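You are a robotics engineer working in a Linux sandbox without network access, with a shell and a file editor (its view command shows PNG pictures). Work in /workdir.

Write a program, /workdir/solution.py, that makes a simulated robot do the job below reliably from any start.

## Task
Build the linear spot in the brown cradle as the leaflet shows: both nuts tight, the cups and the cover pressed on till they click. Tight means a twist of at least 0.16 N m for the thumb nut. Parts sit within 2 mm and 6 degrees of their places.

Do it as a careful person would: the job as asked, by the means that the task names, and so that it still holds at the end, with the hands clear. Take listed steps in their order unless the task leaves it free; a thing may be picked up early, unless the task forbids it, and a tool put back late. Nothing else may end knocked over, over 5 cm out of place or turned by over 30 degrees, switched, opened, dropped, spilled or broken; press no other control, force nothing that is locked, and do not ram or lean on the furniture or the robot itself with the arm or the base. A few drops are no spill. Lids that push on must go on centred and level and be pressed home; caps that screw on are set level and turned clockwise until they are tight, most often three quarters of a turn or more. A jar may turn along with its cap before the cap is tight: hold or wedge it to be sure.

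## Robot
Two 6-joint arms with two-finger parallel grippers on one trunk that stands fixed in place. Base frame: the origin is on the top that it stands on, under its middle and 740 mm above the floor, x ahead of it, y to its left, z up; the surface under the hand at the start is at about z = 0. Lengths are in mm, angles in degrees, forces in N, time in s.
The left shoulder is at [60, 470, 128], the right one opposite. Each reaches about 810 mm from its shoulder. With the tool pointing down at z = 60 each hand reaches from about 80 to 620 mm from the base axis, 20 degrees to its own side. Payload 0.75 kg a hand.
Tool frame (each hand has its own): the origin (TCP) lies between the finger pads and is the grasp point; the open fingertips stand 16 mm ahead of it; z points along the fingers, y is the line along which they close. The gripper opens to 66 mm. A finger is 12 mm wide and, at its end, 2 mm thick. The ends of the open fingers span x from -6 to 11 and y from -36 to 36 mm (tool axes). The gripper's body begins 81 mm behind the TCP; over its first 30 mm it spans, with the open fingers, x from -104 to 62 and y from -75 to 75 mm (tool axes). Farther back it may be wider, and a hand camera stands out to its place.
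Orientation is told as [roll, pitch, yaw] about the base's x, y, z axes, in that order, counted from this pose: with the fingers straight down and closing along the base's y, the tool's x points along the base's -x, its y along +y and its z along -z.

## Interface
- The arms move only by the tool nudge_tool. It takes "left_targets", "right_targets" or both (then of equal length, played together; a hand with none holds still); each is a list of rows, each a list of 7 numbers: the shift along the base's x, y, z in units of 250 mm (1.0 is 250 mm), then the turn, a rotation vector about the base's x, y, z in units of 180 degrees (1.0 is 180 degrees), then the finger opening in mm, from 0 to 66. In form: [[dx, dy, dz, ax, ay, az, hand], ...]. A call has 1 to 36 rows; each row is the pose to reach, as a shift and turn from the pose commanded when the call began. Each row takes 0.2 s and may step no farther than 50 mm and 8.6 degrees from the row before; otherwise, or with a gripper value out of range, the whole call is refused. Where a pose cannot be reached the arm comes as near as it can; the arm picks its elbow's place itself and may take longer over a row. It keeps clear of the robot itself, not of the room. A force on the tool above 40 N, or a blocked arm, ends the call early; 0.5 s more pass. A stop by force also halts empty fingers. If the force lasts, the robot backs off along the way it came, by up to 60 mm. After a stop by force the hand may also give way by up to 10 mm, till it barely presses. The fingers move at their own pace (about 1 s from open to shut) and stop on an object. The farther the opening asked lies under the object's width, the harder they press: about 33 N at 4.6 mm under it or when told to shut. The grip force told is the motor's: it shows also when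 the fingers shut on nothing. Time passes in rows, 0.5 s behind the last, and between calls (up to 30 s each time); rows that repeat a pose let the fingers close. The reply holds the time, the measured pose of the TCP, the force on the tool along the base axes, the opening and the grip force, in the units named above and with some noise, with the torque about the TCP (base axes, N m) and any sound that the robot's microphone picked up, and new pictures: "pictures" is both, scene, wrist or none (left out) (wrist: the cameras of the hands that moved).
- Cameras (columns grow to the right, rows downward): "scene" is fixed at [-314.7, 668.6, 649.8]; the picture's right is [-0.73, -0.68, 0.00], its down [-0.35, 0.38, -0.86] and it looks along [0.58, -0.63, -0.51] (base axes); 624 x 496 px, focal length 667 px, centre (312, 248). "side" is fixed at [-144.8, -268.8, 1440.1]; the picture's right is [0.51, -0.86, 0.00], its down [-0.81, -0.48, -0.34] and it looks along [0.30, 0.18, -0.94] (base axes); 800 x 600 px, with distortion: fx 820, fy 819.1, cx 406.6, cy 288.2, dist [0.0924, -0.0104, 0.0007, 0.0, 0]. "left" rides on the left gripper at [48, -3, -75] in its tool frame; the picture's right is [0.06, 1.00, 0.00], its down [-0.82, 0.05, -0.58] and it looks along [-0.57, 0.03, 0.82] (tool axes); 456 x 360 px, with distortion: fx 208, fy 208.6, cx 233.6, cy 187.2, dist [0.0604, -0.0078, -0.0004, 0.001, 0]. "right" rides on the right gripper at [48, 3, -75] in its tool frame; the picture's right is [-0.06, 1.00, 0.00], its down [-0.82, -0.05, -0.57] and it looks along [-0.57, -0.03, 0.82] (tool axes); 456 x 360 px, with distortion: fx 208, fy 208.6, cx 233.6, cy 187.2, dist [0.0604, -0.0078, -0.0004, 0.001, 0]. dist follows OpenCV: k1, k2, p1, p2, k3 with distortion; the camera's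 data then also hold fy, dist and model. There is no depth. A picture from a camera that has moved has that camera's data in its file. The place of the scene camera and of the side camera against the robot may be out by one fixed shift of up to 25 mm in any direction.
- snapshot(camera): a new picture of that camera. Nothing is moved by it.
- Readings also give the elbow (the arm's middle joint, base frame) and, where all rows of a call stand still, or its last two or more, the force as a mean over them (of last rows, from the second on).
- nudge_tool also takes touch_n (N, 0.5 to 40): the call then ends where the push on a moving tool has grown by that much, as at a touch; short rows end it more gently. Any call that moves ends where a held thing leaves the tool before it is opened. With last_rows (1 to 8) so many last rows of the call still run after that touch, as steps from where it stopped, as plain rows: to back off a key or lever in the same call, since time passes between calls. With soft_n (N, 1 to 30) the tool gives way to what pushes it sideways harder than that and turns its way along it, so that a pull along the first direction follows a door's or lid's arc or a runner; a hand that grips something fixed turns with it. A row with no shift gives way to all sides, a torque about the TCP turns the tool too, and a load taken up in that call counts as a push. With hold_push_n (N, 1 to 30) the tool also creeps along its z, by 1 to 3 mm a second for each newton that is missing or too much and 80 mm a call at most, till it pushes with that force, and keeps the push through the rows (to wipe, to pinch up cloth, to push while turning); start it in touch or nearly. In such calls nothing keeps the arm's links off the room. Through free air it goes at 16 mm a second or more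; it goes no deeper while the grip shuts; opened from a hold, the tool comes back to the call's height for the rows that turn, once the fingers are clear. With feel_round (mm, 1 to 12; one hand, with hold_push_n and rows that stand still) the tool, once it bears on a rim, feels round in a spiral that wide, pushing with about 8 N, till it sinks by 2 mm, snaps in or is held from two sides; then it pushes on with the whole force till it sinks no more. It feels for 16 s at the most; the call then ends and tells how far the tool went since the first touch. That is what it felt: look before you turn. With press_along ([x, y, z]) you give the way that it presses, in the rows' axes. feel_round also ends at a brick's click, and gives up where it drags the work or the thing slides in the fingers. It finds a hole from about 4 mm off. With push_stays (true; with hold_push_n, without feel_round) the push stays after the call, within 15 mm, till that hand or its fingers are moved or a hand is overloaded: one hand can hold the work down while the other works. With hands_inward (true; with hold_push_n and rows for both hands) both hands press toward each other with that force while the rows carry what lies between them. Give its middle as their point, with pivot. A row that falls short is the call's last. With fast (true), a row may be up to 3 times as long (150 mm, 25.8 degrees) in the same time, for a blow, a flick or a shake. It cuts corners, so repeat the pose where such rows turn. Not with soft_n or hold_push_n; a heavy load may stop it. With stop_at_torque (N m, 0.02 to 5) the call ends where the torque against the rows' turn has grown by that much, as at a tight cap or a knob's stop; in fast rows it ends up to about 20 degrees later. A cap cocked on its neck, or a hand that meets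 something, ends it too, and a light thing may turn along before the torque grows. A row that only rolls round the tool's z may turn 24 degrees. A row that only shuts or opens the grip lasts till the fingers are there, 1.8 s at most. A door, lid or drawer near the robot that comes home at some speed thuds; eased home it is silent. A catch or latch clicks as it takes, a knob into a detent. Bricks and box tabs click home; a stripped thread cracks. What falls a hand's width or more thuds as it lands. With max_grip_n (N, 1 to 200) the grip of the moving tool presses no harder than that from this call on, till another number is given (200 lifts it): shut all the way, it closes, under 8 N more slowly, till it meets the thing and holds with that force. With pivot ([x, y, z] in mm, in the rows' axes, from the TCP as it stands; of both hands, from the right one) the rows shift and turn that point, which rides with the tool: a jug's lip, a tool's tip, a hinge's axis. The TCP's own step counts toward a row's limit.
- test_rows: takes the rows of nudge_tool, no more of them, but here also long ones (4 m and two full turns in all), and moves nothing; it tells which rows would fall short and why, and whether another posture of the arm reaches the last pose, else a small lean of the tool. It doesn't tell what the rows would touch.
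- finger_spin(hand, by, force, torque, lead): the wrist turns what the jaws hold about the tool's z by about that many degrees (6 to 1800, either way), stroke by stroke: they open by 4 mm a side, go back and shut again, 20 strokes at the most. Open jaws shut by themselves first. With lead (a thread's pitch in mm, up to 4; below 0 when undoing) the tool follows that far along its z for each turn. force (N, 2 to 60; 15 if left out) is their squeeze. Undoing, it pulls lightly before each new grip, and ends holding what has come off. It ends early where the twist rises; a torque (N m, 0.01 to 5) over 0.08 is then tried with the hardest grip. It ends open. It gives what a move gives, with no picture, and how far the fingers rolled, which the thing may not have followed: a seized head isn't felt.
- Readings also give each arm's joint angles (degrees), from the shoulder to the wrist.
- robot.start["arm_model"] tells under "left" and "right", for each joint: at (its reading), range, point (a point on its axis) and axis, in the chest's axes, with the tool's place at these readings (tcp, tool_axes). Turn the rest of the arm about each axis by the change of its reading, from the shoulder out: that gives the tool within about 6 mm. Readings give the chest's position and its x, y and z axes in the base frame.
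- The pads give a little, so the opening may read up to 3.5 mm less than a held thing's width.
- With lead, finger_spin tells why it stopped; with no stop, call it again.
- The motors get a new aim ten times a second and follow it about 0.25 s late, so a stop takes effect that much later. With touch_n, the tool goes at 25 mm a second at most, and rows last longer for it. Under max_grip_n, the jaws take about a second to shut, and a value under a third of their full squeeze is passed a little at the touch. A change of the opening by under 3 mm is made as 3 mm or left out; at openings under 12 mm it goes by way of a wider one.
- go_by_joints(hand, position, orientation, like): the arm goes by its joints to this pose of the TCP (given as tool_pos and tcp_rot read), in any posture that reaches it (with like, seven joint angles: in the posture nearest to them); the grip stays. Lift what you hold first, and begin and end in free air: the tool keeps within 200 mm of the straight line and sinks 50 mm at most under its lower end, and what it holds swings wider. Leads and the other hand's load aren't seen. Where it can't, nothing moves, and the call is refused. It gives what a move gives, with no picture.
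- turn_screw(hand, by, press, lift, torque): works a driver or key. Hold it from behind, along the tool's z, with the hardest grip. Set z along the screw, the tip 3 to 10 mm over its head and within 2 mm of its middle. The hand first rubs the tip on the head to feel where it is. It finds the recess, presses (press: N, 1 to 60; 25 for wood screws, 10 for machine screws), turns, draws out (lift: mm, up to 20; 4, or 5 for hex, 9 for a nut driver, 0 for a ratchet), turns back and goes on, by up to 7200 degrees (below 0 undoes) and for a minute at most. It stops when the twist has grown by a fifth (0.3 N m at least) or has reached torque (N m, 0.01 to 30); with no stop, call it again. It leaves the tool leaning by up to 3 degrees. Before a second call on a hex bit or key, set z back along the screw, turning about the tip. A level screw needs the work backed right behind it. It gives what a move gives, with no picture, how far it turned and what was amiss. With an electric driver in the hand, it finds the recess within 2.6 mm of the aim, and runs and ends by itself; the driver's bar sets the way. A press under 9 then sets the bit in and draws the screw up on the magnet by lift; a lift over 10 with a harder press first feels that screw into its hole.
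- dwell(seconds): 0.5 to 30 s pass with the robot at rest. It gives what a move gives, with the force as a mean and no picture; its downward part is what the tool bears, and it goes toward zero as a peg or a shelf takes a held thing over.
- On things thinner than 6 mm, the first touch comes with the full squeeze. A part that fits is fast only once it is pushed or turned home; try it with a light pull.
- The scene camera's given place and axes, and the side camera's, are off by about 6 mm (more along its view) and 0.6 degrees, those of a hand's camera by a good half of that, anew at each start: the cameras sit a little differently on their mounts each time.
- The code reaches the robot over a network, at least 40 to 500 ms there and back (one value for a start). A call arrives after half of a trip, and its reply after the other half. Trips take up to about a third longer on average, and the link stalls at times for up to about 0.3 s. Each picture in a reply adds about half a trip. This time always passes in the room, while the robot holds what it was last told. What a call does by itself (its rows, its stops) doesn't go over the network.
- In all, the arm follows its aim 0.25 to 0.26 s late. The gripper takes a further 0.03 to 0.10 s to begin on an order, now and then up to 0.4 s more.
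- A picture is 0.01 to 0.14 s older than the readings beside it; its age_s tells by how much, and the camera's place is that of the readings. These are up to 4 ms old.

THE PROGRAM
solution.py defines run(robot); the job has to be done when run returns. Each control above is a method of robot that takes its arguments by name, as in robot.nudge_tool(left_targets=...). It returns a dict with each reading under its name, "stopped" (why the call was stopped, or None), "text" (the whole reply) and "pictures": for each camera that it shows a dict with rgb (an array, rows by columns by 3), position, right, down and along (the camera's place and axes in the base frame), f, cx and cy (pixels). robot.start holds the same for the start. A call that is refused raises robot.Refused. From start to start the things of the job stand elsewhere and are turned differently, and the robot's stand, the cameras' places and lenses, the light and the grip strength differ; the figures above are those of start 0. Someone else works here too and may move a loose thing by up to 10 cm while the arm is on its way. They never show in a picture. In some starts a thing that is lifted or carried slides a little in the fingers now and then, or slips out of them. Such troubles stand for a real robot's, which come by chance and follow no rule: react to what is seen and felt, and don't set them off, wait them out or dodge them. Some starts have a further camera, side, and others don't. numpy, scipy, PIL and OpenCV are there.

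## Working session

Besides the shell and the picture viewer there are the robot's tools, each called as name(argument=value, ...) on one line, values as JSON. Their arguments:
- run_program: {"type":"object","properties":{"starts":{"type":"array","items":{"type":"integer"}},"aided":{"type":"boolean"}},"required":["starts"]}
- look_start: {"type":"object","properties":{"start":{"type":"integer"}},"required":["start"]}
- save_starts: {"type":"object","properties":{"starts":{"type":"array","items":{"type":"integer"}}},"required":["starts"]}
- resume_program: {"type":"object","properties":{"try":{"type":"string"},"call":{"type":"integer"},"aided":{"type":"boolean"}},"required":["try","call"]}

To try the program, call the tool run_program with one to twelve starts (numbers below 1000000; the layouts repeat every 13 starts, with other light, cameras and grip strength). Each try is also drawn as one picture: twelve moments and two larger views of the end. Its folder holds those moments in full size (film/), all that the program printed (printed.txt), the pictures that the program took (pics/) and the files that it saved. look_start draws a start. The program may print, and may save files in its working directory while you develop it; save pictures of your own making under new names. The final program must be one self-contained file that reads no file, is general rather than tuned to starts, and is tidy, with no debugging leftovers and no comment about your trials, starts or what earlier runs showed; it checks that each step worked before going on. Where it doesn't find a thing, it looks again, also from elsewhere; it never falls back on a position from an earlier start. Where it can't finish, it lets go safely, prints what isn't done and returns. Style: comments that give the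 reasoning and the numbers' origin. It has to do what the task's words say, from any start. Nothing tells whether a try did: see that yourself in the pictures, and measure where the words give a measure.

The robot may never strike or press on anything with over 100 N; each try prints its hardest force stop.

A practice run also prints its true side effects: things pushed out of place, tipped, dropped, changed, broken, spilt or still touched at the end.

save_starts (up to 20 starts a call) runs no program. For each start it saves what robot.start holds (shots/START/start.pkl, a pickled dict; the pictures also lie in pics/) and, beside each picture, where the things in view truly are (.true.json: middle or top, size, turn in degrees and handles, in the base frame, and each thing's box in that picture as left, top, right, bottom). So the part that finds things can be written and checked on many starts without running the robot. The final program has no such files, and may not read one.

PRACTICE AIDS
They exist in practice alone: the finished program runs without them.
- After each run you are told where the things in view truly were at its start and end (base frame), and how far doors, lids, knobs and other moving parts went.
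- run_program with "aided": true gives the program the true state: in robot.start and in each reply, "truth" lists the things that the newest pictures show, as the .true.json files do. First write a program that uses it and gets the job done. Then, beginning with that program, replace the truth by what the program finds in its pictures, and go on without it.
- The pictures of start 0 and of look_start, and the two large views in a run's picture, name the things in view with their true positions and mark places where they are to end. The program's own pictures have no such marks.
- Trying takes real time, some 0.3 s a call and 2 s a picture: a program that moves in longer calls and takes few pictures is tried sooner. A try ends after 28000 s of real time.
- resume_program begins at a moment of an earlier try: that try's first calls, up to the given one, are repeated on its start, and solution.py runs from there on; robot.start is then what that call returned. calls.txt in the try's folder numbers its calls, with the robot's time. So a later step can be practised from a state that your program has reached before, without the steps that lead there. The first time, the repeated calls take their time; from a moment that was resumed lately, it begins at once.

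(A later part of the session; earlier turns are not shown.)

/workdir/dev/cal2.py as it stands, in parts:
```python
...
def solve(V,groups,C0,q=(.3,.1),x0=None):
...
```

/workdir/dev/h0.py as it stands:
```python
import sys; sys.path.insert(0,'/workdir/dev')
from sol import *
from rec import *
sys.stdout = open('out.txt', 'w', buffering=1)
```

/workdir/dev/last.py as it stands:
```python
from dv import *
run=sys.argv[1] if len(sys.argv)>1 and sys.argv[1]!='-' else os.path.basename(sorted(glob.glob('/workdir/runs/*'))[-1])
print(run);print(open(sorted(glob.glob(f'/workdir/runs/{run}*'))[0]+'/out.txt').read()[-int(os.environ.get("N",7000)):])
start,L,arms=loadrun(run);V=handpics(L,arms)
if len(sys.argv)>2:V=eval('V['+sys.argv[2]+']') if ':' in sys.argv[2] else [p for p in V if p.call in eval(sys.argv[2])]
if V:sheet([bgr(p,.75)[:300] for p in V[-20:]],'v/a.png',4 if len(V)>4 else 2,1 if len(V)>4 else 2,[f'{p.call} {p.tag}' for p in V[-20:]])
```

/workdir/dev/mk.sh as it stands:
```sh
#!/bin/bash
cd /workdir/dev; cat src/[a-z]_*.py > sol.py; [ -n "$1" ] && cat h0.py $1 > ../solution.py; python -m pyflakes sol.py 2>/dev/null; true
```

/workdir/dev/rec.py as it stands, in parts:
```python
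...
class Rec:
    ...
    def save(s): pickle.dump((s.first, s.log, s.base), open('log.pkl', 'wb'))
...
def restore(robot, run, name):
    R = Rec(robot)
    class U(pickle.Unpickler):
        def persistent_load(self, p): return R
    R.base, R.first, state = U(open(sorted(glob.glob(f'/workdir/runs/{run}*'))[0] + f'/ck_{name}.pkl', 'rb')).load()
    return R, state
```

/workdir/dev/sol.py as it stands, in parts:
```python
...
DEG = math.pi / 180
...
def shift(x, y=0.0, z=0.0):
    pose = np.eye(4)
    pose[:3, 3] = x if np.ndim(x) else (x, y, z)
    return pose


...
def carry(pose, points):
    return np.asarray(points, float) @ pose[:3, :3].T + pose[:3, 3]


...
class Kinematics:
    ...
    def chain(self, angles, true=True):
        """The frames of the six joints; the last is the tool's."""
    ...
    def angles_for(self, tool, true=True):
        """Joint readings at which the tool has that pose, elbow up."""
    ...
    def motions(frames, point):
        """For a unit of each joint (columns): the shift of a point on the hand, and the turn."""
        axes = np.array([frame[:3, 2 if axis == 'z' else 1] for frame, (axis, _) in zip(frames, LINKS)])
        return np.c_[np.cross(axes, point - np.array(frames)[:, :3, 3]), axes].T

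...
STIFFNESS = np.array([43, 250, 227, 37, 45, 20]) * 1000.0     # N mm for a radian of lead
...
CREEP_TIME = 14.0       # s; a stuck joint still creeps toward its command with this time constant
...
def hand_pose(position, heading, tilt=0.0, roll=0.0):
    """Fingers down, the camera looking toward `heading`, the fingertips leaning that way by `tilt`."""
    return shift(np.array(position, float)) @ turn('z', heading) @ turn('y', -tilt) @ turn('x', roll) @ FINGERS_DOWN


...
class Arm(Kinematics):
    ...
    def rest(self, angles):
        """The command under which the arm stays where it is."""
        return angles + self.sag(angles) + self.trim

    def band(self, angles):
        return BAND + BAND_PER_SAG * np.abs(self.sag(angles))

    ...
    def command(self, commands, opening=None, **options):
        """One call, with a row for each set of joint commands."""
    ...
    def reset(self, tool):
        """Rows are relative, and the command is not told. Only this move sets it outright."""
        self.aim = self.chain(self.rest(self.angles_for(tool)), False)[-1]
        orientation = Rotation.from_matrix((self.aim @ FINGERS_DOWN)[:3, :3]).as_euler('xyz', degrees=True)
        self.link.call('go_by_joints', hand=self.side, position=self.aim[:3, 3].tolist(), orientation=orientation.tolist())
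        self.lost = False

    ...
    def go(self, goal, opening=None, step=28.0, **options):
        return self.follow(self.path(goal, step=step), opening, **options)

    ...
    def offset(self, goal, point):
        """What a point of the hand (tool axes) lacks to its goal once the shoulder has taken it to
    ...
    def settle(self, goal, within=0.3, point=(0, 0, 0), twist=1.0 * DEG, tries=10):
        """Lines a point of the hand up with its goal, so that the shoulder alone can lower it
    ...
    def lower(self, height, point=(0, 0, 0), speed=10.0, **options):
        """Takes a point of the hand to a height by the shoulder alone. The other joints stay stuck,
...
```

```bash
cd /workdir/dev; cat > x6.py <<'EOF'
def run(robot):
  R,(job,arm,thing,goal,w)=restore(robot,'026_start0','cup4_on')
  try:
    arm.go(shift(0,0,8)@arm.tool,step=8);arm.trim[:]=0
    for rep in range(2):
      if rep:arm.reset(arm.tool)
      q0=arm.angles;c0=arm.rest(q0);print('rep',rep)
      for lead in (0,0,0,0,.3,.3,.3,.3,-.3,-.3,-.3,-.3,0,0):
        for k in range(2):
          r=arm.command([c0+lead*DEG*np.array([1,0,1,1,1,1])]*(1 if k else 8))
          fr=arm.chain(arm.angles,False);wr=np.r_[r['right_wrist_force'],np.array(r['right_wrist_torque'])*1000]
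          if k:print(lead,r['t'],(arm.angles-q0)/DEG,(arm.angles-qa)/DEG,-(wr@arm.motions(fr,fr[-1][:3,3]))/STIFFNESS/DEG)
          qa=arm.angles
  except Exception: print(traceback.format_exc())
  finally:R.save()
EOF
./mk.sh x6.py
```

```text
(no output)
```

resume_program(try="026_start0", call=1018)

```text
start 0: the program ran to its end; ended at 2586 s after 58 calls; force stops 0; side effects: none; picture: runs/027_start0/film.png
truly, at the start (base frame, mm): heat sink middle [77.0, 219.0, 27.0], turned 77.0 degrees; copper bar middle [220.0, 327.0, 2.0], turned -98.0 degrees; led strip middle [362.0, 295.0, 15.0], turned -90.0 degrees; lens carrier middle [450.0, 237.0, 4.0], turned 155.0 degrees; spring clip middle [563.0, -363.0, 8.0], turned 99.0 degrees; spring clip middle [292.0, -386.0, 8.0], turned -79.0 degrees; cell lens middle [113.0, -3.0, 8.0], turned -161.0 degrees; cell lens middle [256.0, -12.0, 8.0], turned -151.0 degrees; cell lens middle [467.0, -465.0, 8.0], turned 14.0 degrees; cell lens middle [462.0, 24.0, 8.0], turned -163.0 degrees; thumb nut middle [268.0, 160.0, 7.0], turned 98.0 degrees; thumb nut middle [434.0, 72.0, 7.0], turned 114.0 degrees; glare cup middle [491.0, -43.0, 10.0], turned -69.0 degrees; glare cup middle [385.0, -164.0, 10.0], turned -94.0 degrees; glare cup middle [219.0, -342.0, 10.0], turned 174.0 degrees; glare cup middle [325.0, -279.0, 10.0], turned 169.0 degrees
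truly, at the end (base frame, mm): heat sink middle [330.0, -10.0, 37.0], turned 90.0 degrees; copper bar middle [330.0, -11.0, 42.0], turned -90.0 degrees; led strip middle [330.0, -11.0, 45.0], turned -90.0 degrees; lens carrier middle [330.0, -11.0, 50.0], turned 90.0 degrees; spring clip middle [563.0, -363.0, 8.0], turned 99.0 degrees; spring clip middle [292.0, -386.0, 8.0], turned -79.0 degrees; cell lens middle [330.0, 54.0, 55.0], turned 50.0 degrees; cell lens middle [330.0, 21.0, 55.0], turned 108.0 degrees; thumb nut middle [330.0, 88.0, 61.0], turned 134.0 degrees; thumb nut middle [330.0, -108.0, 61.0], turned 86.0 degrees; glare cup middle [330.0, 54.0, 65.0], turned -44.0 degrees; glare cup middle [330.0, -11.0, 64.0], turned 16.0 degrees; glare cup middle [330.0, -75.0, 64.0], turned -69.0 degrees; glare cup middle [330.0, -43.0, 64.0], turned -80.0 degrees; glare cup middle [330.0, 21.0, 64.0], turned 50.0 degrees; spot cover middle [439.0, -305.0, 19.0], turned -91.0 degrees
```

```bash
cd /workdir/dev; python last.py
```

```text
027_start0
rep 0
0 2504.5 [-0.01  0.   -0.04 -0.02  0.   -0.04] [-0.    0.02 -0.04 -0.    0.03  0.  ] [ 0.37  0.09  0.13  0.04  0.31 -0.04]
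0 2507.5 [-0.02 -0.02 -0.04 -0.02 -0.   -0.04] [0. 0. 0. 0. 0. 0.] [ 0.41 -0.2  -0.15  0.13 -0.22 -0.1 ]
0 2510.5 [-0.   -0.05 -0.07 -0.08  0.02 -0.06] [-0.01  0.   -0.01 -0.   -0.   -0.  ] [ 0.54 -0.02  0.02  0.16  0.09 -0.  ]
0 2513.4 [ 0.01 -0.07 -0.07 -0.11  0.02 -0.04] [ 0.01 -0.    0.   -0.03 -0.01  0.01] [-0.07  0.02  0.03 -0.08  0.04 -0.05]
0.3 2516.4 [-0.03 -0.05 -0.04  0.41  0.28 -0.04] [ 0.    0.01  0.   -0.   -0.   -0.  ] [ 0.09  0.1   0.23 -0.08  0.65 -0.05]
0.3 2519.4 [-0.01 -0.06  0.    0.4   0.29 -0.03] [0. 0. 0. 0. 0. 0.] [0.78 0.1  0.24 0.2  0.75 0.08]
0.3 2522.3 [ 0.02 -0.09  0.1   0.4   0.27 -0.03] [ 0.02 -0.01  0.03  0.    0.01  0.01] [-0.35  0.01  0.1  -0.08  0.35  0.08]
0.3 2525.3 [ 0.02 -0.09  0.11  0.39  0.3  -0.02] [0. 0. 0. 0. 0. 0.] [0.83 0.1  0.18 0.23 0.57 0.02]
-0.3 2528.3 [-0.1  -0.13  0.05 -0.24 -0.06 -0.15] [-0.01  0.02 -0.07 -0.    0.03 -0.  ] [-0.8  -0.09 -0.13 -0.34 -0.4  -0.17]
-0.3 2531.3 [-0.13 -0.14  0.01 -0.22 -0.11 -0.17] [-0.   -0.   -0.02  0.   -0.    0.  ] [-0.77 -0.05 -0.14 -0.27 -0.51 -0.1 ]
-0.3 2534.2 [-0.15 -0.13 -0.08 -0.23 -0.13 -0.22] [ 0.01  0.   -0.03 -0.03 -0.02  0.02] [ 0.09 -0.23 -0.31  0.1  -0.74 -0.11]
-0.3 2537.2 [-0.17 -0.12 -0.17 -0.22 -0.13 -0.23] [-0.01  0.01 -0.03  0.01  0.   -0.01] [-0.47  0.01 -0.12 -0.26 -0.51 -0.27]
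0 2540.2 [-0.17 -0.16 -0.11  0.19 -0.25 -0.22] [-0.   -0.    0.01 -0.    0.   -0.  ] [-0.34  0.02  0.17 -0.12  0.59 -0.03]
0 2543.1 [-0.17 -0.16 -0.09  0.17 -0.21 -0.22] [-0.   -0.01  0.01 -0.    0.01 -0.  ] [ 0.57  0.1   0.17  0.09  0.49 -0.01]
rep 1
0 2546.9 [-0.   -0.   -0.03 -0.04 -0.02  0.01] [0. 0. 0. 0. 0. 0.] [ 0.47  0.07  0.15  0.04  0.44 -0.11]
0 2549.9 [-0.01 -0.03 -0.   -0.04 -0.06  0.01] [ 0.   -0.01  0.03  0.   -0.05 -0.  ] [-0.78  0.1   0.08 -0.3   0.04 -0.08]
0 2552.8 [-0.01 -0.04 -0.01 -0.02 -0.09  0.01] [-0.   -0.01 -0.    0.    0.    0.  ] [-0.11 -0.1  -0.07 -0.04 -0.1  -0.08]
0 2555.8 [-0.01 -0.05 -0.01 -0.06 -0.1   0.02] [0. 0. 0. 0. 0. 0.] [ 0.04 -0.07  0.   -0.07  0.12 -0.06]
0.3 2558.8 [ 0.04 -0.07 -0.    0.31  0.33  0.02] [ 0.01  0.   -0.01  0.   -0.    0.  ] [ 0.26 -0.07 -0.06  0.21 -0.08  0.13]
0.3 2561.8 [ 0.04 -0.07 -0.01  0.36  0.33  0.  ] [-0.01 -0.01 -0.    0.05  0.   -0.02] [-0.34 -0.01 -0.06 -0.   -0.19  0.14]
0.3 2564.7 [ 0.05 -0.04 -0.08  0.36  0.42  0.01] [0. 0. 0. 0. 0. 0.] [ 0.74 -0.05 -0.09  0.31 -0.19  0.05]
0.3 2567.7 [ 0.07 -0.04 -0.08  0.36  0.41  0.02] [0. 0. 0. 0. 0. 0.] [ 0.33  0.05  0.01  0.13 -0.01  0.03]
-0.3 2570.7 [ 0.03 -0.03 -0.24 -0.34  0.07  0.  ] [-0.01 -0.01 -0.01 -0.    0.01 -0.  ] [ 0.25 -0.23 -0.34  0.18 -0.88 -0.03]
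-0.3 2573.7 [-0.01 -0.05 -0.29 -0.34  0.03 -0.01] [-0.    0.   -0.02 -0.   -0.01 -0.  ] [-0.27 -0.17 -0.29 -0.07 -0.81 -0.2 ]
-0.3 2576.6 [-0.03 -0.04 -0.4  -0.35  0.01 -0.01] [-0.01 -0.   -0.01  0.01  0.   -0.01] [-0.25 -0.03 -0.14 -0.13 -0.5  -0.15]
-0.3 2579.6 [-0.05 -0.04 -0.47 -0.4   0.01  0.  ] [ 0.01 -0.   -0.01 -0.05  0.    0.02] [-0.14 -0.07 -0.16 -0.07 -0.51 -0.2 ]
0 2582.6 [-0.06 -0.03 -0.41  0.08 -0.13 -0.08] [-0.   -0.    0.01 -0.    0.   -0.  ] [ 1.02  0.1   0.22  0.24  0.67 -0.07]
0 2585.6 [-0.06 -0.04 -0.35  0.07 -0.13 -0.08] [-0.   -0.02  0.05  0.   -0.03 -0.  ] [-0.04  0.12  0.18 -0.09  0.42 -0.04]
```

```bash
cd /workdir/dev; cat > x8.py <<'EOF'
def cur(arm): return arm.angles_for(arm.aim,False)
def ramp(a,b,n): return [a+(b-a)*(1-math.cos(math.pi*k/n))/2 for k in range(1,n+1)]
def ok(gap): return math.hypot(*gap[:2])<.3 and abs(gap[2])<.2*DEG
def v0(arm,G,P): return arm.settle(G,.3,P,.2*DEG)
def v1(arm,G,P):
  for _ in range(8):
    angles,(gap,slopes,errors)=arm.angles,arm.offset(G,P);band=arm.band(angles)
    if ok(gap):return True
    change=band**2*(slopes.T@np.linalg.solve((slopes*band**2)@slopes.T,gap))
    seconds=np.clip(CREEP_TIME*np.abs(change/band)[[0,2,3,4]].max(),1.5,6.0)
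    lead=np.clip(change*CREEP_TIME/seconds,-.8*band,.8*band);r=arm.rest(angles)
    arm.command(ramp(cur(arm),r+lead,3)+[r+lead]*(int(seconds/.2)-3)+ramp(r+lead,r,3))
    missed=lead-(arm.angles-angles)*CREEP_TIME/seconds;arm.trim+=np.clip(missed,-band,band)*seconds/(seconds+10)
def v2(arm,G,P):
  for _ in range(25):
    gap,slopes,errors=arm.offset(G,P)
    if ok(gap):return True
    ch=np.r_[0,0,0,np.linalg.solve(slopes[:,3:],gap)];c=cur(arm)
    step=.6*ch+np.sign(ch)*(np.abs(ch)>.04*DEG)*np.array([0,0,0,.02,.02,.06])*DEG
    arm.command(ramp(c,c+step,2+int(np.abs(step).max()/.1/DEG)))
def v3(arm,G,P):
  for k in range(8):
    gap,slopes,errors=arm.offset(G,P)
    if k and ok(gap):return True
    ch=np.r_[0,0,0,np.linalg.solve(slopes[:,3:],gap)];c=cur(arm);t=c+ch*(1 if k==0 else .8);A=np.array([0,0,0,.25,.35,.6])*DEG
    arm.command([t+A*a*(-1)**i for i,a in enumerate(np.linspace(1,.1,8)) for _ in range(2)]+[t])
def l0(arm,h,P): arm.lower(h,P)
def l1(arm,h,P):
  fr=arm.chain(arm.angles);here=carry(fr[-1],P);ch=(h-here[2])/arm.motions(fr,here)[2,1];c=cur(arm);E=np.eye(6)[1]
  to=c+E*(arm.rest(arm.angles)[1]+ch+np.sign(ch)*arm.band(arm.angles)[1]*.9-c[1]);n=int(abs(to-c)[1]/DEG/.08)+2
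  arm.command([c+(to-c)*k/n for k in range(1,n+1)])
def run(robot):
  R,(job,arm,thing,goal,w)=restore(robot,'026_start0','cup4_on');rng=np.random.default_rng(0);P=np.array([2.5,0,17])
  try:
    arm.go(shift(0,0,25)@arm.tool,step=8);T=arm.tool
    for name,T in (('far',T),('mid',hand_pose((330,-110,135),1.0,5*DEG))):
      arm.go(T)
      for vi,(v,l) in enumerate(((v0,l0),(v1,l1),(v2,l1),(v3,l1))):
        out=[];arm.trim[:]=0
        for k in range(6):
          arm.go(shift(*rng.uniform(-6,6,2),12)@T,step=8);arm.go(T,step=6)
          G=shift(0,0,-6)@T;t=job.link.reply['t'];n=R.n;e0=np.hypot(*arm.offset(G,P)[0][:2]);v(arm,G,P);g=arm.offset(G,P)[0];t=job.link.reply['t']-t;n=R.n-n
          l(arm,carry(G,P)[2],P);g2=arm.offset(G,P)[0]
          out.append([e0,t,n,np.hypot(*g[:2]),np.hypot(*g2[:2]),abs(g2[2])/DEG,carry(arm.tool,P)[2]-carry(G,P)[2]])
        out=np.array(out);print(name,vi,'e0 %.1f t %.0f n %.0f'%tuple(out[:,:3].mean(0)),'settled',out[:,3],'lowered',out[:,4],'yaw',out[:,5],'dz',out[:,6])
  except Exception: print(traceback.format_exc())
  finally:R.save()
EOF
./mk.sh x8.py
```

```text
(no output)
```

resume_program(try="026_start0", call=1018)

```text
start 0: the program ran to its end; ended at 4217 s after 560 calls; force stops 0; side effects: none; picture: runs/028_start0/film.png
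truly, at the start (base frame, mm): heat sink middle [77.0, 219.0, 27.0], turned 77.0 degrees; copper bar middle [220.0, 327.0, 2.0], turned -98.0 degrees; led strip middle [362.0, 295.0, 15.0], turned -90.0 degrees; lens carrier middle [450.0, 237.0, 4.0], turned 155.0 degrees; spring clip middle [563.0, -363.0, 8.0], turned 99.0 degrees; spring clip middle [292.0, -386.0, 8.0], turned -79.0 degrees; cell lens middle [113.0, -3.0, 8.0], turned -161.0 degrees; cell lens middle [256.0, -12.0, 8.0], turned -151.0 degrees; cell lens middle [467.0, -465.0, 8.0], turned 14.0 degrees; cell lens middle [462.0, 24.0, 8.0], turned -163.0 degrees; thumb nut middle [268.0, 160.0, 7.0], turned 98.0 degrees; thumb nut middle [434.0, 72.0, 7.0], turned 114.0 degrees; glare cup middle [491.0, -43.0, 10.0], turned -69.0 degrees; glare cup middle [385.0, -164.0, 10.0], turned -94.0 degrees; glare cup middle [219.0, -342.0, 10.0], turned 174.0 degrees; glare cup middle [325.0, -279.0, 10.0], turned 169.0 degrees
truly, at the end (base frame, mm): heat sink middle [330.0, -10.0, 37.0], turned 90.0 degrees; copper bar middle [330.0, -11.0, 42.0], turned -90.0 degrees; led strip middle [330.0, -11.0, 45.0], turned -90.0 degrees; lens carrier middle [330.0, -11.0, 50.0], turned 90.0 degrees; spring clip middle [563.0, -363.0, 8.0], turned 99.0 degrees; spring clip middle [292.0, -386.0, 8.0], turned -79.0 degrees; cell lens middle [330.0, -75.0, 55.0], turned 165.0 degrees; thumb nut middle [330.0, 88.0, 61.0], turned 134.0 degrees; thumb nut middle [330.0, -108.0, 61.0], turned 86.0 degrees; glare cup middle [330.0, 54.0, 65.0], turned -44.0 degrees; glare cup middle [330.0, -11.0, 64.0], turned 16.0 degrees; glare cup middle [330.0, -75.0, 64.0], turned -69.0 degrees; glare cup middle [330.0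, -43.0, 64.0], turned -80.0 degrees; glare cup middle [330.0, 21.0, 64.0], turned 50.0 degrees; spot cover middle [439.0, -305.0, 19.0], turned -91.0 degrees; linear spot leaflet middle [634.0, -62.0, 133.0], turned -90.0 degrees
```

```bash
cd /workdir/dev; python last.py
```

```text
028_start0
far 0 e0 1.1 t 41 n 13 settled [0.07 0.3  0.28 0.24 0.72 0.49] lowered [0.47 0.64 0.69 0.93 1.85 1.66] yaw [0.06 0.01 0.01 0.07 0.12 0.19] dz [-0.9  -0.89 -2.68 -0.89  0.16 -0.57]
far 1 e0 1.5 t 36 n 6 settled [0.84 0.53 1.03 0.19 0.09 0.17] lowered [1.02 0.46 1.06 1.43 1.07 1.42] yaw [0.01 0.17 0.02 0.03 0.08 0.13] dz [-0.62 -1.04 -0.09 -1.01 -0.39  0.01]
far 2 e0 0.9 t 10 n 8 settled [0.27 0.21 0.16 0.22 0.83 0.29] lowered [1.57 0.41 0.51 2.16 0.87 1.48] yaw [0.1  0.35 0.11 0.13 0.21 0.18] dz [-0.39 -0.42 -2.11 -3.22  0.19 -0.51]
far 3 e0 1.5 t 24 n 6 settled [0.61 0.23 0.29 0.27 0.22 0.29] lowered [0.18 1.07 1.21 0.85 0.95 2.12] yaw [0.01 0.11 0.01 0.17 0.12 0.11] dz [-1.98 -0.45 -1.49 -0.3  -3.33 -0.  ]
mid 0 e0 1.2 t 43 n 13 settled [0.39 0.16 0.3  1.74 1.25 0.17] lowered [0.66 0.35 1.17 1.83 0.6  0.91] yaw [0.03 0.08 0.1  0.04 0.03 0.05] dz [-4.09 -2.63  0.36 -0.12 -1.38 -1.12]
mid 1 e0 1.3 t 34 n 6 settled [0.13 0.3  0.23 0.27 0.28 0.58] lowered [0.14 0.5  0.48 0.62 1.97 0.73] yaw [0.04 0.05 0.06 0.02 0.02 0.09] dz [-3.4  -2.66 -0.62 -1.8  -2.23 -0.02]
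mid 2 e0 2.4 t 16 n 13 settled [0.27 0.18 0.04 0.25 0.3  0.24] lowered [0.35 0.44 1.29 0.97 1.41 0.28] yaw [0.08 0.12 0.18 0.29 0.02 0.26] dz [-2.16 -4.54 -1.8  -3.83 -3.92 -2.06]
mid 3 e0 2.4 t 23 n 6 settled [0.18 0.17 0.23 0.93 0.06 0.09] lowered [0.58 0.32 0.21 0.45 0.5  0.88] yaw [0.02 0.06 0.04 0.22 0.05 0.05] dz [-2.27 -3.34 -3.65 -5.03 -2.93 -4.75]
```

```bash
cd /workdir; ls; ls dev; wc -l dev/src/*; cat dev/mk.sh
```

```text
dev
pics
runs
shots
solution.py
start0
__pycache__
ba.pkl
ba.py
cal0.pkl
cal1.pkl
cal1.py
cal12.pkl
cal2.pkl
cal2.py
cam.py
cr.pkl
dv.py
e1.py
e2.py
e3.py
e4.py
e5.py
e6.py
e7.py
fitcradle.py
fitfinger.py
h0.py
inv0.pkl
inv1.pkl
inv10.pkl
inv11.pkl
inv2.pkl
inv3.pkl
inv4.pkl
inv5.pkl
inv6.pkl
inv7.pkl
inv8.pkl
inv9.pkl
last.py
lib0.py
mk.sh
o0.txt
o5.txt
plot.py
rec.py
sheet.py
sol.py
src
t.py
t2.py
t3.py
t4.py
t5.py
t_top.py
tcal.py
true.pkl
tv.py
v
x1.py
x2.py
x3.py
x4.py
x5.py
x6.py
x7.py
x8.py
xl.py
   85 dev/src/a_geom.py
  288 dev/src/b_vision.py
  151 dev/src/c_arm.py
  119 dev/src/d_parts.py
   71 dev/src/e_calib.py
  256 dev/src/f_motion.py
  125 dev/src/g_find.py
  192 dev/src/h_plan.py
  306 dev/src/i_job.py
 1593 total
#!/bin/bash
cd /workdir/dev; cat src/[a-z]_*.py > sol.py; [ -n "$1" ] && cat h0.py $1 > ../solution.py; python -m pyflakes sol.py 2>/dev/null; true
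```

```bash
cd /workdir/dev; cat src/f_motion.py
```

```text
# --------------------------------------------------------------------------------------
# Moving an arm. All poses are true ones; they are turned into commands at the last moment.
# --------------------------------------------------------------------------------------
REACH = 588.0           # shoulder to wrist; the straight arm is 606 long
JOINT_LOW = np.array([-170, -100, 8, -170, 12, -170]) * DEG
JOINT_HIGH = np.array([170, 68, 170, 170, 122, 170]) * DEG
STIFFNESS = np.array([43, 250, 227, 37, 45, 20]) * 1000.0     # N mm for a radian of lead
WEIGHTS = (5.8, 3.3, 4.4)       # N that the motors leave uncarried at elbow, wrist and hand
BAND = np.array([0.25, 0.40, 0.28, 0.14, 0.11, 0.29]) * DEG
CREEP_TIME = 14.0       # s; a stuck joint still creeps toward its command with this time constant
BAND_PER_SAG = np.array([0, 0.3, 0.2, 0, 0, 0])


def hand_pose(position, heading, tilt=0.0, roll=0.0):
    """Fingers down, the camera looking toward `heading`, the fingertips leaning that way by `tilt`."""
    return shift(np.array(position, float)) @ turn('z', heading) @ turn('y', -tilt) @ turn('x', roll) @ FINGERS_DOWN


class Trouble(Exception):
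    """A step did not work as planned."""


class Link:
    """The robot and its newest reply, which holds the readings of both arms."""

    def __init__(self, robot):
        self.robot, self.reply = robot, robot.start

    def call(self, name, **arguments):
        self.reply = getattr(self.robot, name)(**arguments)
        return self.reply


class Arm(Kinematics):
    """Each joint is a spring between command and link, with dry friction. So a command is the
    wanted angle, plus the spring's stretch under gravity and any wanted push, plus the friction's
    dead band in the way of travel."""

    def __init__(self, link, side):
        super().__init__(side, link.reply)
        self.link = link
        self.aim = self.read_pose(link.reply)           # the commanded pose, in the readings' terms
        self.lost = True                                # is that pose only an estimate?
        self.opening = 66.0
        self.trace = []
        self.held = self.hold = None                    # the part in the fingers, and its pose in the tool
        self.load = 0.0                                 # N, the weight of what the hand holds
        self.trim = np.zeros(6)                         # what the gravity model has been found to miss

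    @property
    def angles(self):
        return self.read_angles(self.link.reply)

    @property
    def tool(self):
        return self.chain(self.angles)[-1]

    @property
    def width(self):
        return self.link.reply[self.side + '_grip_width']

    def held_balls(self):
        return moved(self.hold, outline_balls(self.held.kind))

    def stretch(self, angles, force, point=(0, 0, 0)):
        """How far the commands must lead for the hand to exert a force at a point (tool axes)."""
        frames = self.chain(angles)
        return force @ self.motions(frames, carry(frames[-1], point))[:3] / STIFFNESS

    def sag(self, angles):
        frames = self.chain(angles)
        places = (frames[2][:3, 3], frames[4][:3, 3], carry(frames[5], (-10, 0, -120)), frames[5][:3, 3])
        torque = sum(weight * self.motions(frames, place)[2] * (np.arange(6) < joints)
                     for weight, place, joints in zip((*WEIGHTS, self.load), places, (2, 4, 6, 6)))
        return torque / STIFFNESS

    def rest(self, angles):
        """The command under which the arm stays where it is."""
        return angles + self.sag(angles) + self.trim

    def band(self, angles):
        return BAND + BAND_PER_SAG * np.abs(self.sag(angles))

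    def strain(self, tool, spare=0.0):
        """0 for an easy posture, more toward a straight arm or a joint's end, infinite beyond."""
        length = np.linalg.norm(carry(tool, (0, 0, -HAND)) - self.shoulder)
        if length > REACH - spare:
            return math.inf
        angles = self.angles_for(tool)
        room = np.minimum(angles - JOINT_LOW, JOINT_HIGH - angles) / DEG
        if room.min() < spare:
            return math.inf
        return (max(0.0, length - 540) / 25) ** 2 + (np.maximum(0, 1 - room / (15, 15, 15, 120, 12, 90)) ** 2).sum() * 3

    def raised(self, tool, height):
        """The pose lifted to at least that height, and drawn in as far as the reach demands."""
        tool = shift(0, 0, max(0.0, height - tool[2, 3])) @ tool
        wrist = carry(tool, (0, 0, -HAND)) - self.shoulder
        excess = math.hypot(*wrist[:2]) - math.sqrt((REACH - 1) ** 2 - wrist[2] ** 2)
        return shift(-unit(wrist * (1, 1, 0)) * max(0.0, excess)) @ tool

    def polar(self, tool):
        """Azimuth, radius and height about the shoulder, lean, and roll. Blending these keeps a
        path within reach and the wrist's roll off its end stops."""
        x, y = tool[:2, 3] - self.shoulder[:2]
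        azimuth = math.atan2(y, x)
        local = FINGERS_DOWN @ turn('z', -azimuth) @ tool
        lean = unit(np.cross(UP, local[:3, 2])) * math.acos(min(1.0, local[2, 2]))
        roll = yaw_of(inverse(from_twist(np.r_[0, 0, 0, lean])) @ local)
        return np.r_[azimuth, math.hypot(x, y), tool[2, 3], lean[:2], roll]

    def from_polar(self, polar):
        azimuth, radius, height, lean_x, lean_y, roll = polar
        return (lying(*self.shoulder[:2], azimuth, height) @ shift(radius) @ FINGERS_DOWN
                @ from_twist([0, 0, 0, lean_x, lean_y, 0]) @ turn('z', roll))

    def path(self, goal, start=None, step=28.0):
        """Poses for the rows to a goal, starting and ending gently."""
        a, b = self.polar(self.tool if start is None else start), self.polar(goal)
        change = b - a
        length = math.hypot(change[0] * max(a[1], b[1]), change[1], change[2])
        swing = abs(change[5] - change[0]) + math.hypot(*change[3:5]) * 1.5
        count = max(1, math.ceil(max(length / step, swing / (6 * DEG))))
        part = np.arange(1, count + 1) / count
        return [self.from_polar(a + change * t) for t in part - 0.25 * np.sin(2 * math.pi * part) / (2 * math.pi)]

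    def command(self, commands, opening=None, **options):
        """One call, with a row for each set of joint commands."""
        self.opening = self.opening if opening is None else float(np.clip(opening, 0, 66))
        aims = [self.chain(angles, False)[-1] for angles in commands] or [self.aim]
        rows = [[*difference(aim, self.aim) / np.repeat((250, math.pi), 3), self.opening] for aim in aims]
        options.setdefault('pictures', 'none')
        reply = self.link.call('nudge_tool', **{self.side + '_targets': np.array(rows).tolist()}, **options)
        self.aim = aims[-1]
        short = [name for name in reply if 'out of reach' in name]
        if reply['stopped'] or short:
            # A stop makes the measured pose the commanded one, under which the arm would sink.
            self.lost = True
            if reply['stopped']:
                self.aim = self.read_pose(reply)
            raise Trouble(reply['stopped'] or short[0])
        return reply

    def reset(self, tool):
        """Rows are relative, and the command is not told. Only this move sets it outright."""
        self.aim = self.chain(self.rest(self.angles_for(tool)), False)[-1]
        orientation = Rotation.from_matrix((self.aim @ FINGERS_DOWN)[:3, :3]).as_euler('xyz', degrees=True)
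        self.link.call('go_by_joints', hand=self.side, position=self.aim[:3, 3].tolist(), orientation=orientation.tolist())
        self.lost = False

    def follow(self, poses, opening=None, **options):
        """The arm trails by 0.25 s, so the last pose is held for two more rows. Then the lead is
        taken back, or the joints would creep on by it."""
        before, lead, commands = self.angles, np.zeros(6), []
        for pose in poses:
            angles = self.angles_for(pose)
            lead = np.clip(lead + 5 * (angles - before), -self.band(angles), self.band(angles))
            commands.append(self.rest(angles) + lead)
            before = angles
        commands += [commands[-1]] * 2 + [self.rest(before)]
        while len(commands) > 36:
            self.command(commands[:30], opening)
            commands = commands[30:]
        return self.command(commands, opening, **options)

    def go(self, goal, opening=None, step=28.0, **options):
        return self.follow(self.path(goal, step=step), opening, **options)

    def look(self):
        """A row that stands still brings the joint readings with the picture; a snapshot does not."""
        return HandPicture(self, self.command([], pictures='wrist'))

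    def grip(self, opening, **options):
        self.command([], opening, **options)
        return self.width

    def offset(self, goal, point):
        """What a point of the hand (tool axes) lacks to its goal once the shoulder has taken it to
        the goal's height: x, y and turn about z; their slopes to the joints; the joints' own errors."""
        frames = self.chain(self.angles)
        here = frames[-1] @ shift(np.array(point, float))
        gap = difference(goal @ shift(np.array(point, float)), here)
        slopes = self.motions(frames, here[:3, 3])
        level = (np.eye(6) - np.outer(slopes[:, 1], np.eye(6)[2]) / slopes[2, 1])[[0, 1, 5]]
        return level @ gap, level @ slopes, np.linalg.solve(slopes, gap)

    def settle(self, goal, within=0.3, point=(0, 0, 0), twist=1.0 * DEG, tries=10):
        """Lines a point of the hand up with its goal, so that the shoulder alone can lower it
        there. A joint that breaks loose jumps by 1 to 2 mm at the hand, so small errors are worked
        off by creep, with all joints leaning on their dead bands in the helpful direction."""
        height = carry(self.tool, point)[2]
        for _ in range(tries):
            if carry(self.tool, point)[2] < max(height - 6, min(height - 1, carry(goal, point)[2] + 2.5)):
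                self.lower(height, point)
                self.relax()
            angles, (gap, slopes, errors) = self.angles, self.offset(goal, point)
            band = self.band(angles)
            loose = np.abs(errors) > np.array([0.2, np.inf, 0.8, 0.6, 0.9, np.inf]) * DEG
            loose[5] = abs(gap[2]) > twist + 0.15 * DEG
            if math.hypot(*gap[:2]) < within and abs(gap[2]) < twist and not loose.any():
                return True
            if math.hypot(*gap[:2]) > 2.0:
                loose |= np.abs(errors) > np.array([0.15, np.inf, 0.25, 0.2, 0.2, np.inf]) * DEG
            if loose.any():
                change = errors * loose
                change[1] = errors[1] - self.angles_for(goal)[1] + angles[1]
                lead = np.sign(change) * band * loose
                self.command([self.rest(angles + change) + lead * part for part in (0.7, 1, 1, 1, 0)])
                self.trim += 0.3 * np.clip(angles + change - self.angles, -band, band) * loose
                self.trace.append(('slip', gap, change, self.angles - angles))
                continue
            gap[2] *= abs(gap[2]) > twist / 2
            change = band ** 2 * (slopes.T @ np.linalg.solve((slopes * band ** 2) @ slopes.T, gap))
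            seconds = np.clip(CREEP_TIME * np.abs(change / band)[[0, 2, 3, 4]].max(), 1.5, 6.0)
            lead = np.clip(change * CREEP_TIME / seconds, -0.9 * band, 0.9 * band)
            self.command([self.rest(angles) + lead] * int(seconds / 0.2) + [self.rest(angles)])
            missed = lead - (self.angles - angles) * CREEP_TIME / seconds
            self.trim += np.clip(missed, -band, band) * seconds / (seconds + 10)
            self.trace.append(('creep', gap, lead, self.angles - angles, seconds))
        return False

    def lower(self, height, point=(0, 0, 0), speed=10.0, **options):
        """Takes a point of the hand to a height by the shoulder alone. The other joints stay stuck,
        which keeps the line that `settle` found. Gives the height reached."""
        angles = self.angles
        frames = self.chain(angles)
        here = carry(frames[-1], point)
        change = np.eye(6)[1] * (height - here[2]) / self.motions(frames, here)[2, 1]
        lead = np.sign(change) * self.band(angles)
        count = int(np.clip(abs(height - here[2]) / speed / 0.2, 2, 30))
        rows = [self.rest(angles + change * k / count) + lead * min(1, k / 2) for k in range(1, count + 1)]
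        self.command(rows + rows[-1:] * 2, **options)
        return carry(self.tool, point)[2]

    def roll(self, angle, step, **options):
        """Turns the last joint alone to an angle, by so much a row. Gives the torque against it."""
        start = self.angles_for(self.aim, False)
        count = max(1, math.ceil(abs(angle - start[5]) / step))
        rows = [start + np.eye(6)[5] * (angle - start[5]) * k / count for k in range(1, count + 1)]
        return self.command(rows + rows[-1:] * 2, **options)[self.side + '_wrist_torque'][2]

    def relax(self):
        """Takes all lead off the joints, in steps that a row allows."""
        start, rest = self.angles_for(self.aim, False), self.rest(self.angles)
        count = 1 + int(np.abs(rest - start).sum() / (3 * DEG))
        self.command([start + (rest - start) * k / count for k in range(1, count + 1)] + [rest])

    def push(self, force, point):
        """Loads the joints' springs just as a downward force at the point needs, so the hand does
        not lean sideways on the work, and eases off again. Tells whether something snapped."""
        angles = self.angles
        lead = self.stretch(angles, -UP * force, point)
        ramp = np.r_[np.linspace(0, 0.7, 5)[1:], np.linspace(0.7, 1, 6)[1:], 1, 1, np.linspace(1, 0, 6)[1:], 0]
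        return 'snap' in self.command([self.rest(angles) + lead * part for part in ramp]).get('heard', '')
```

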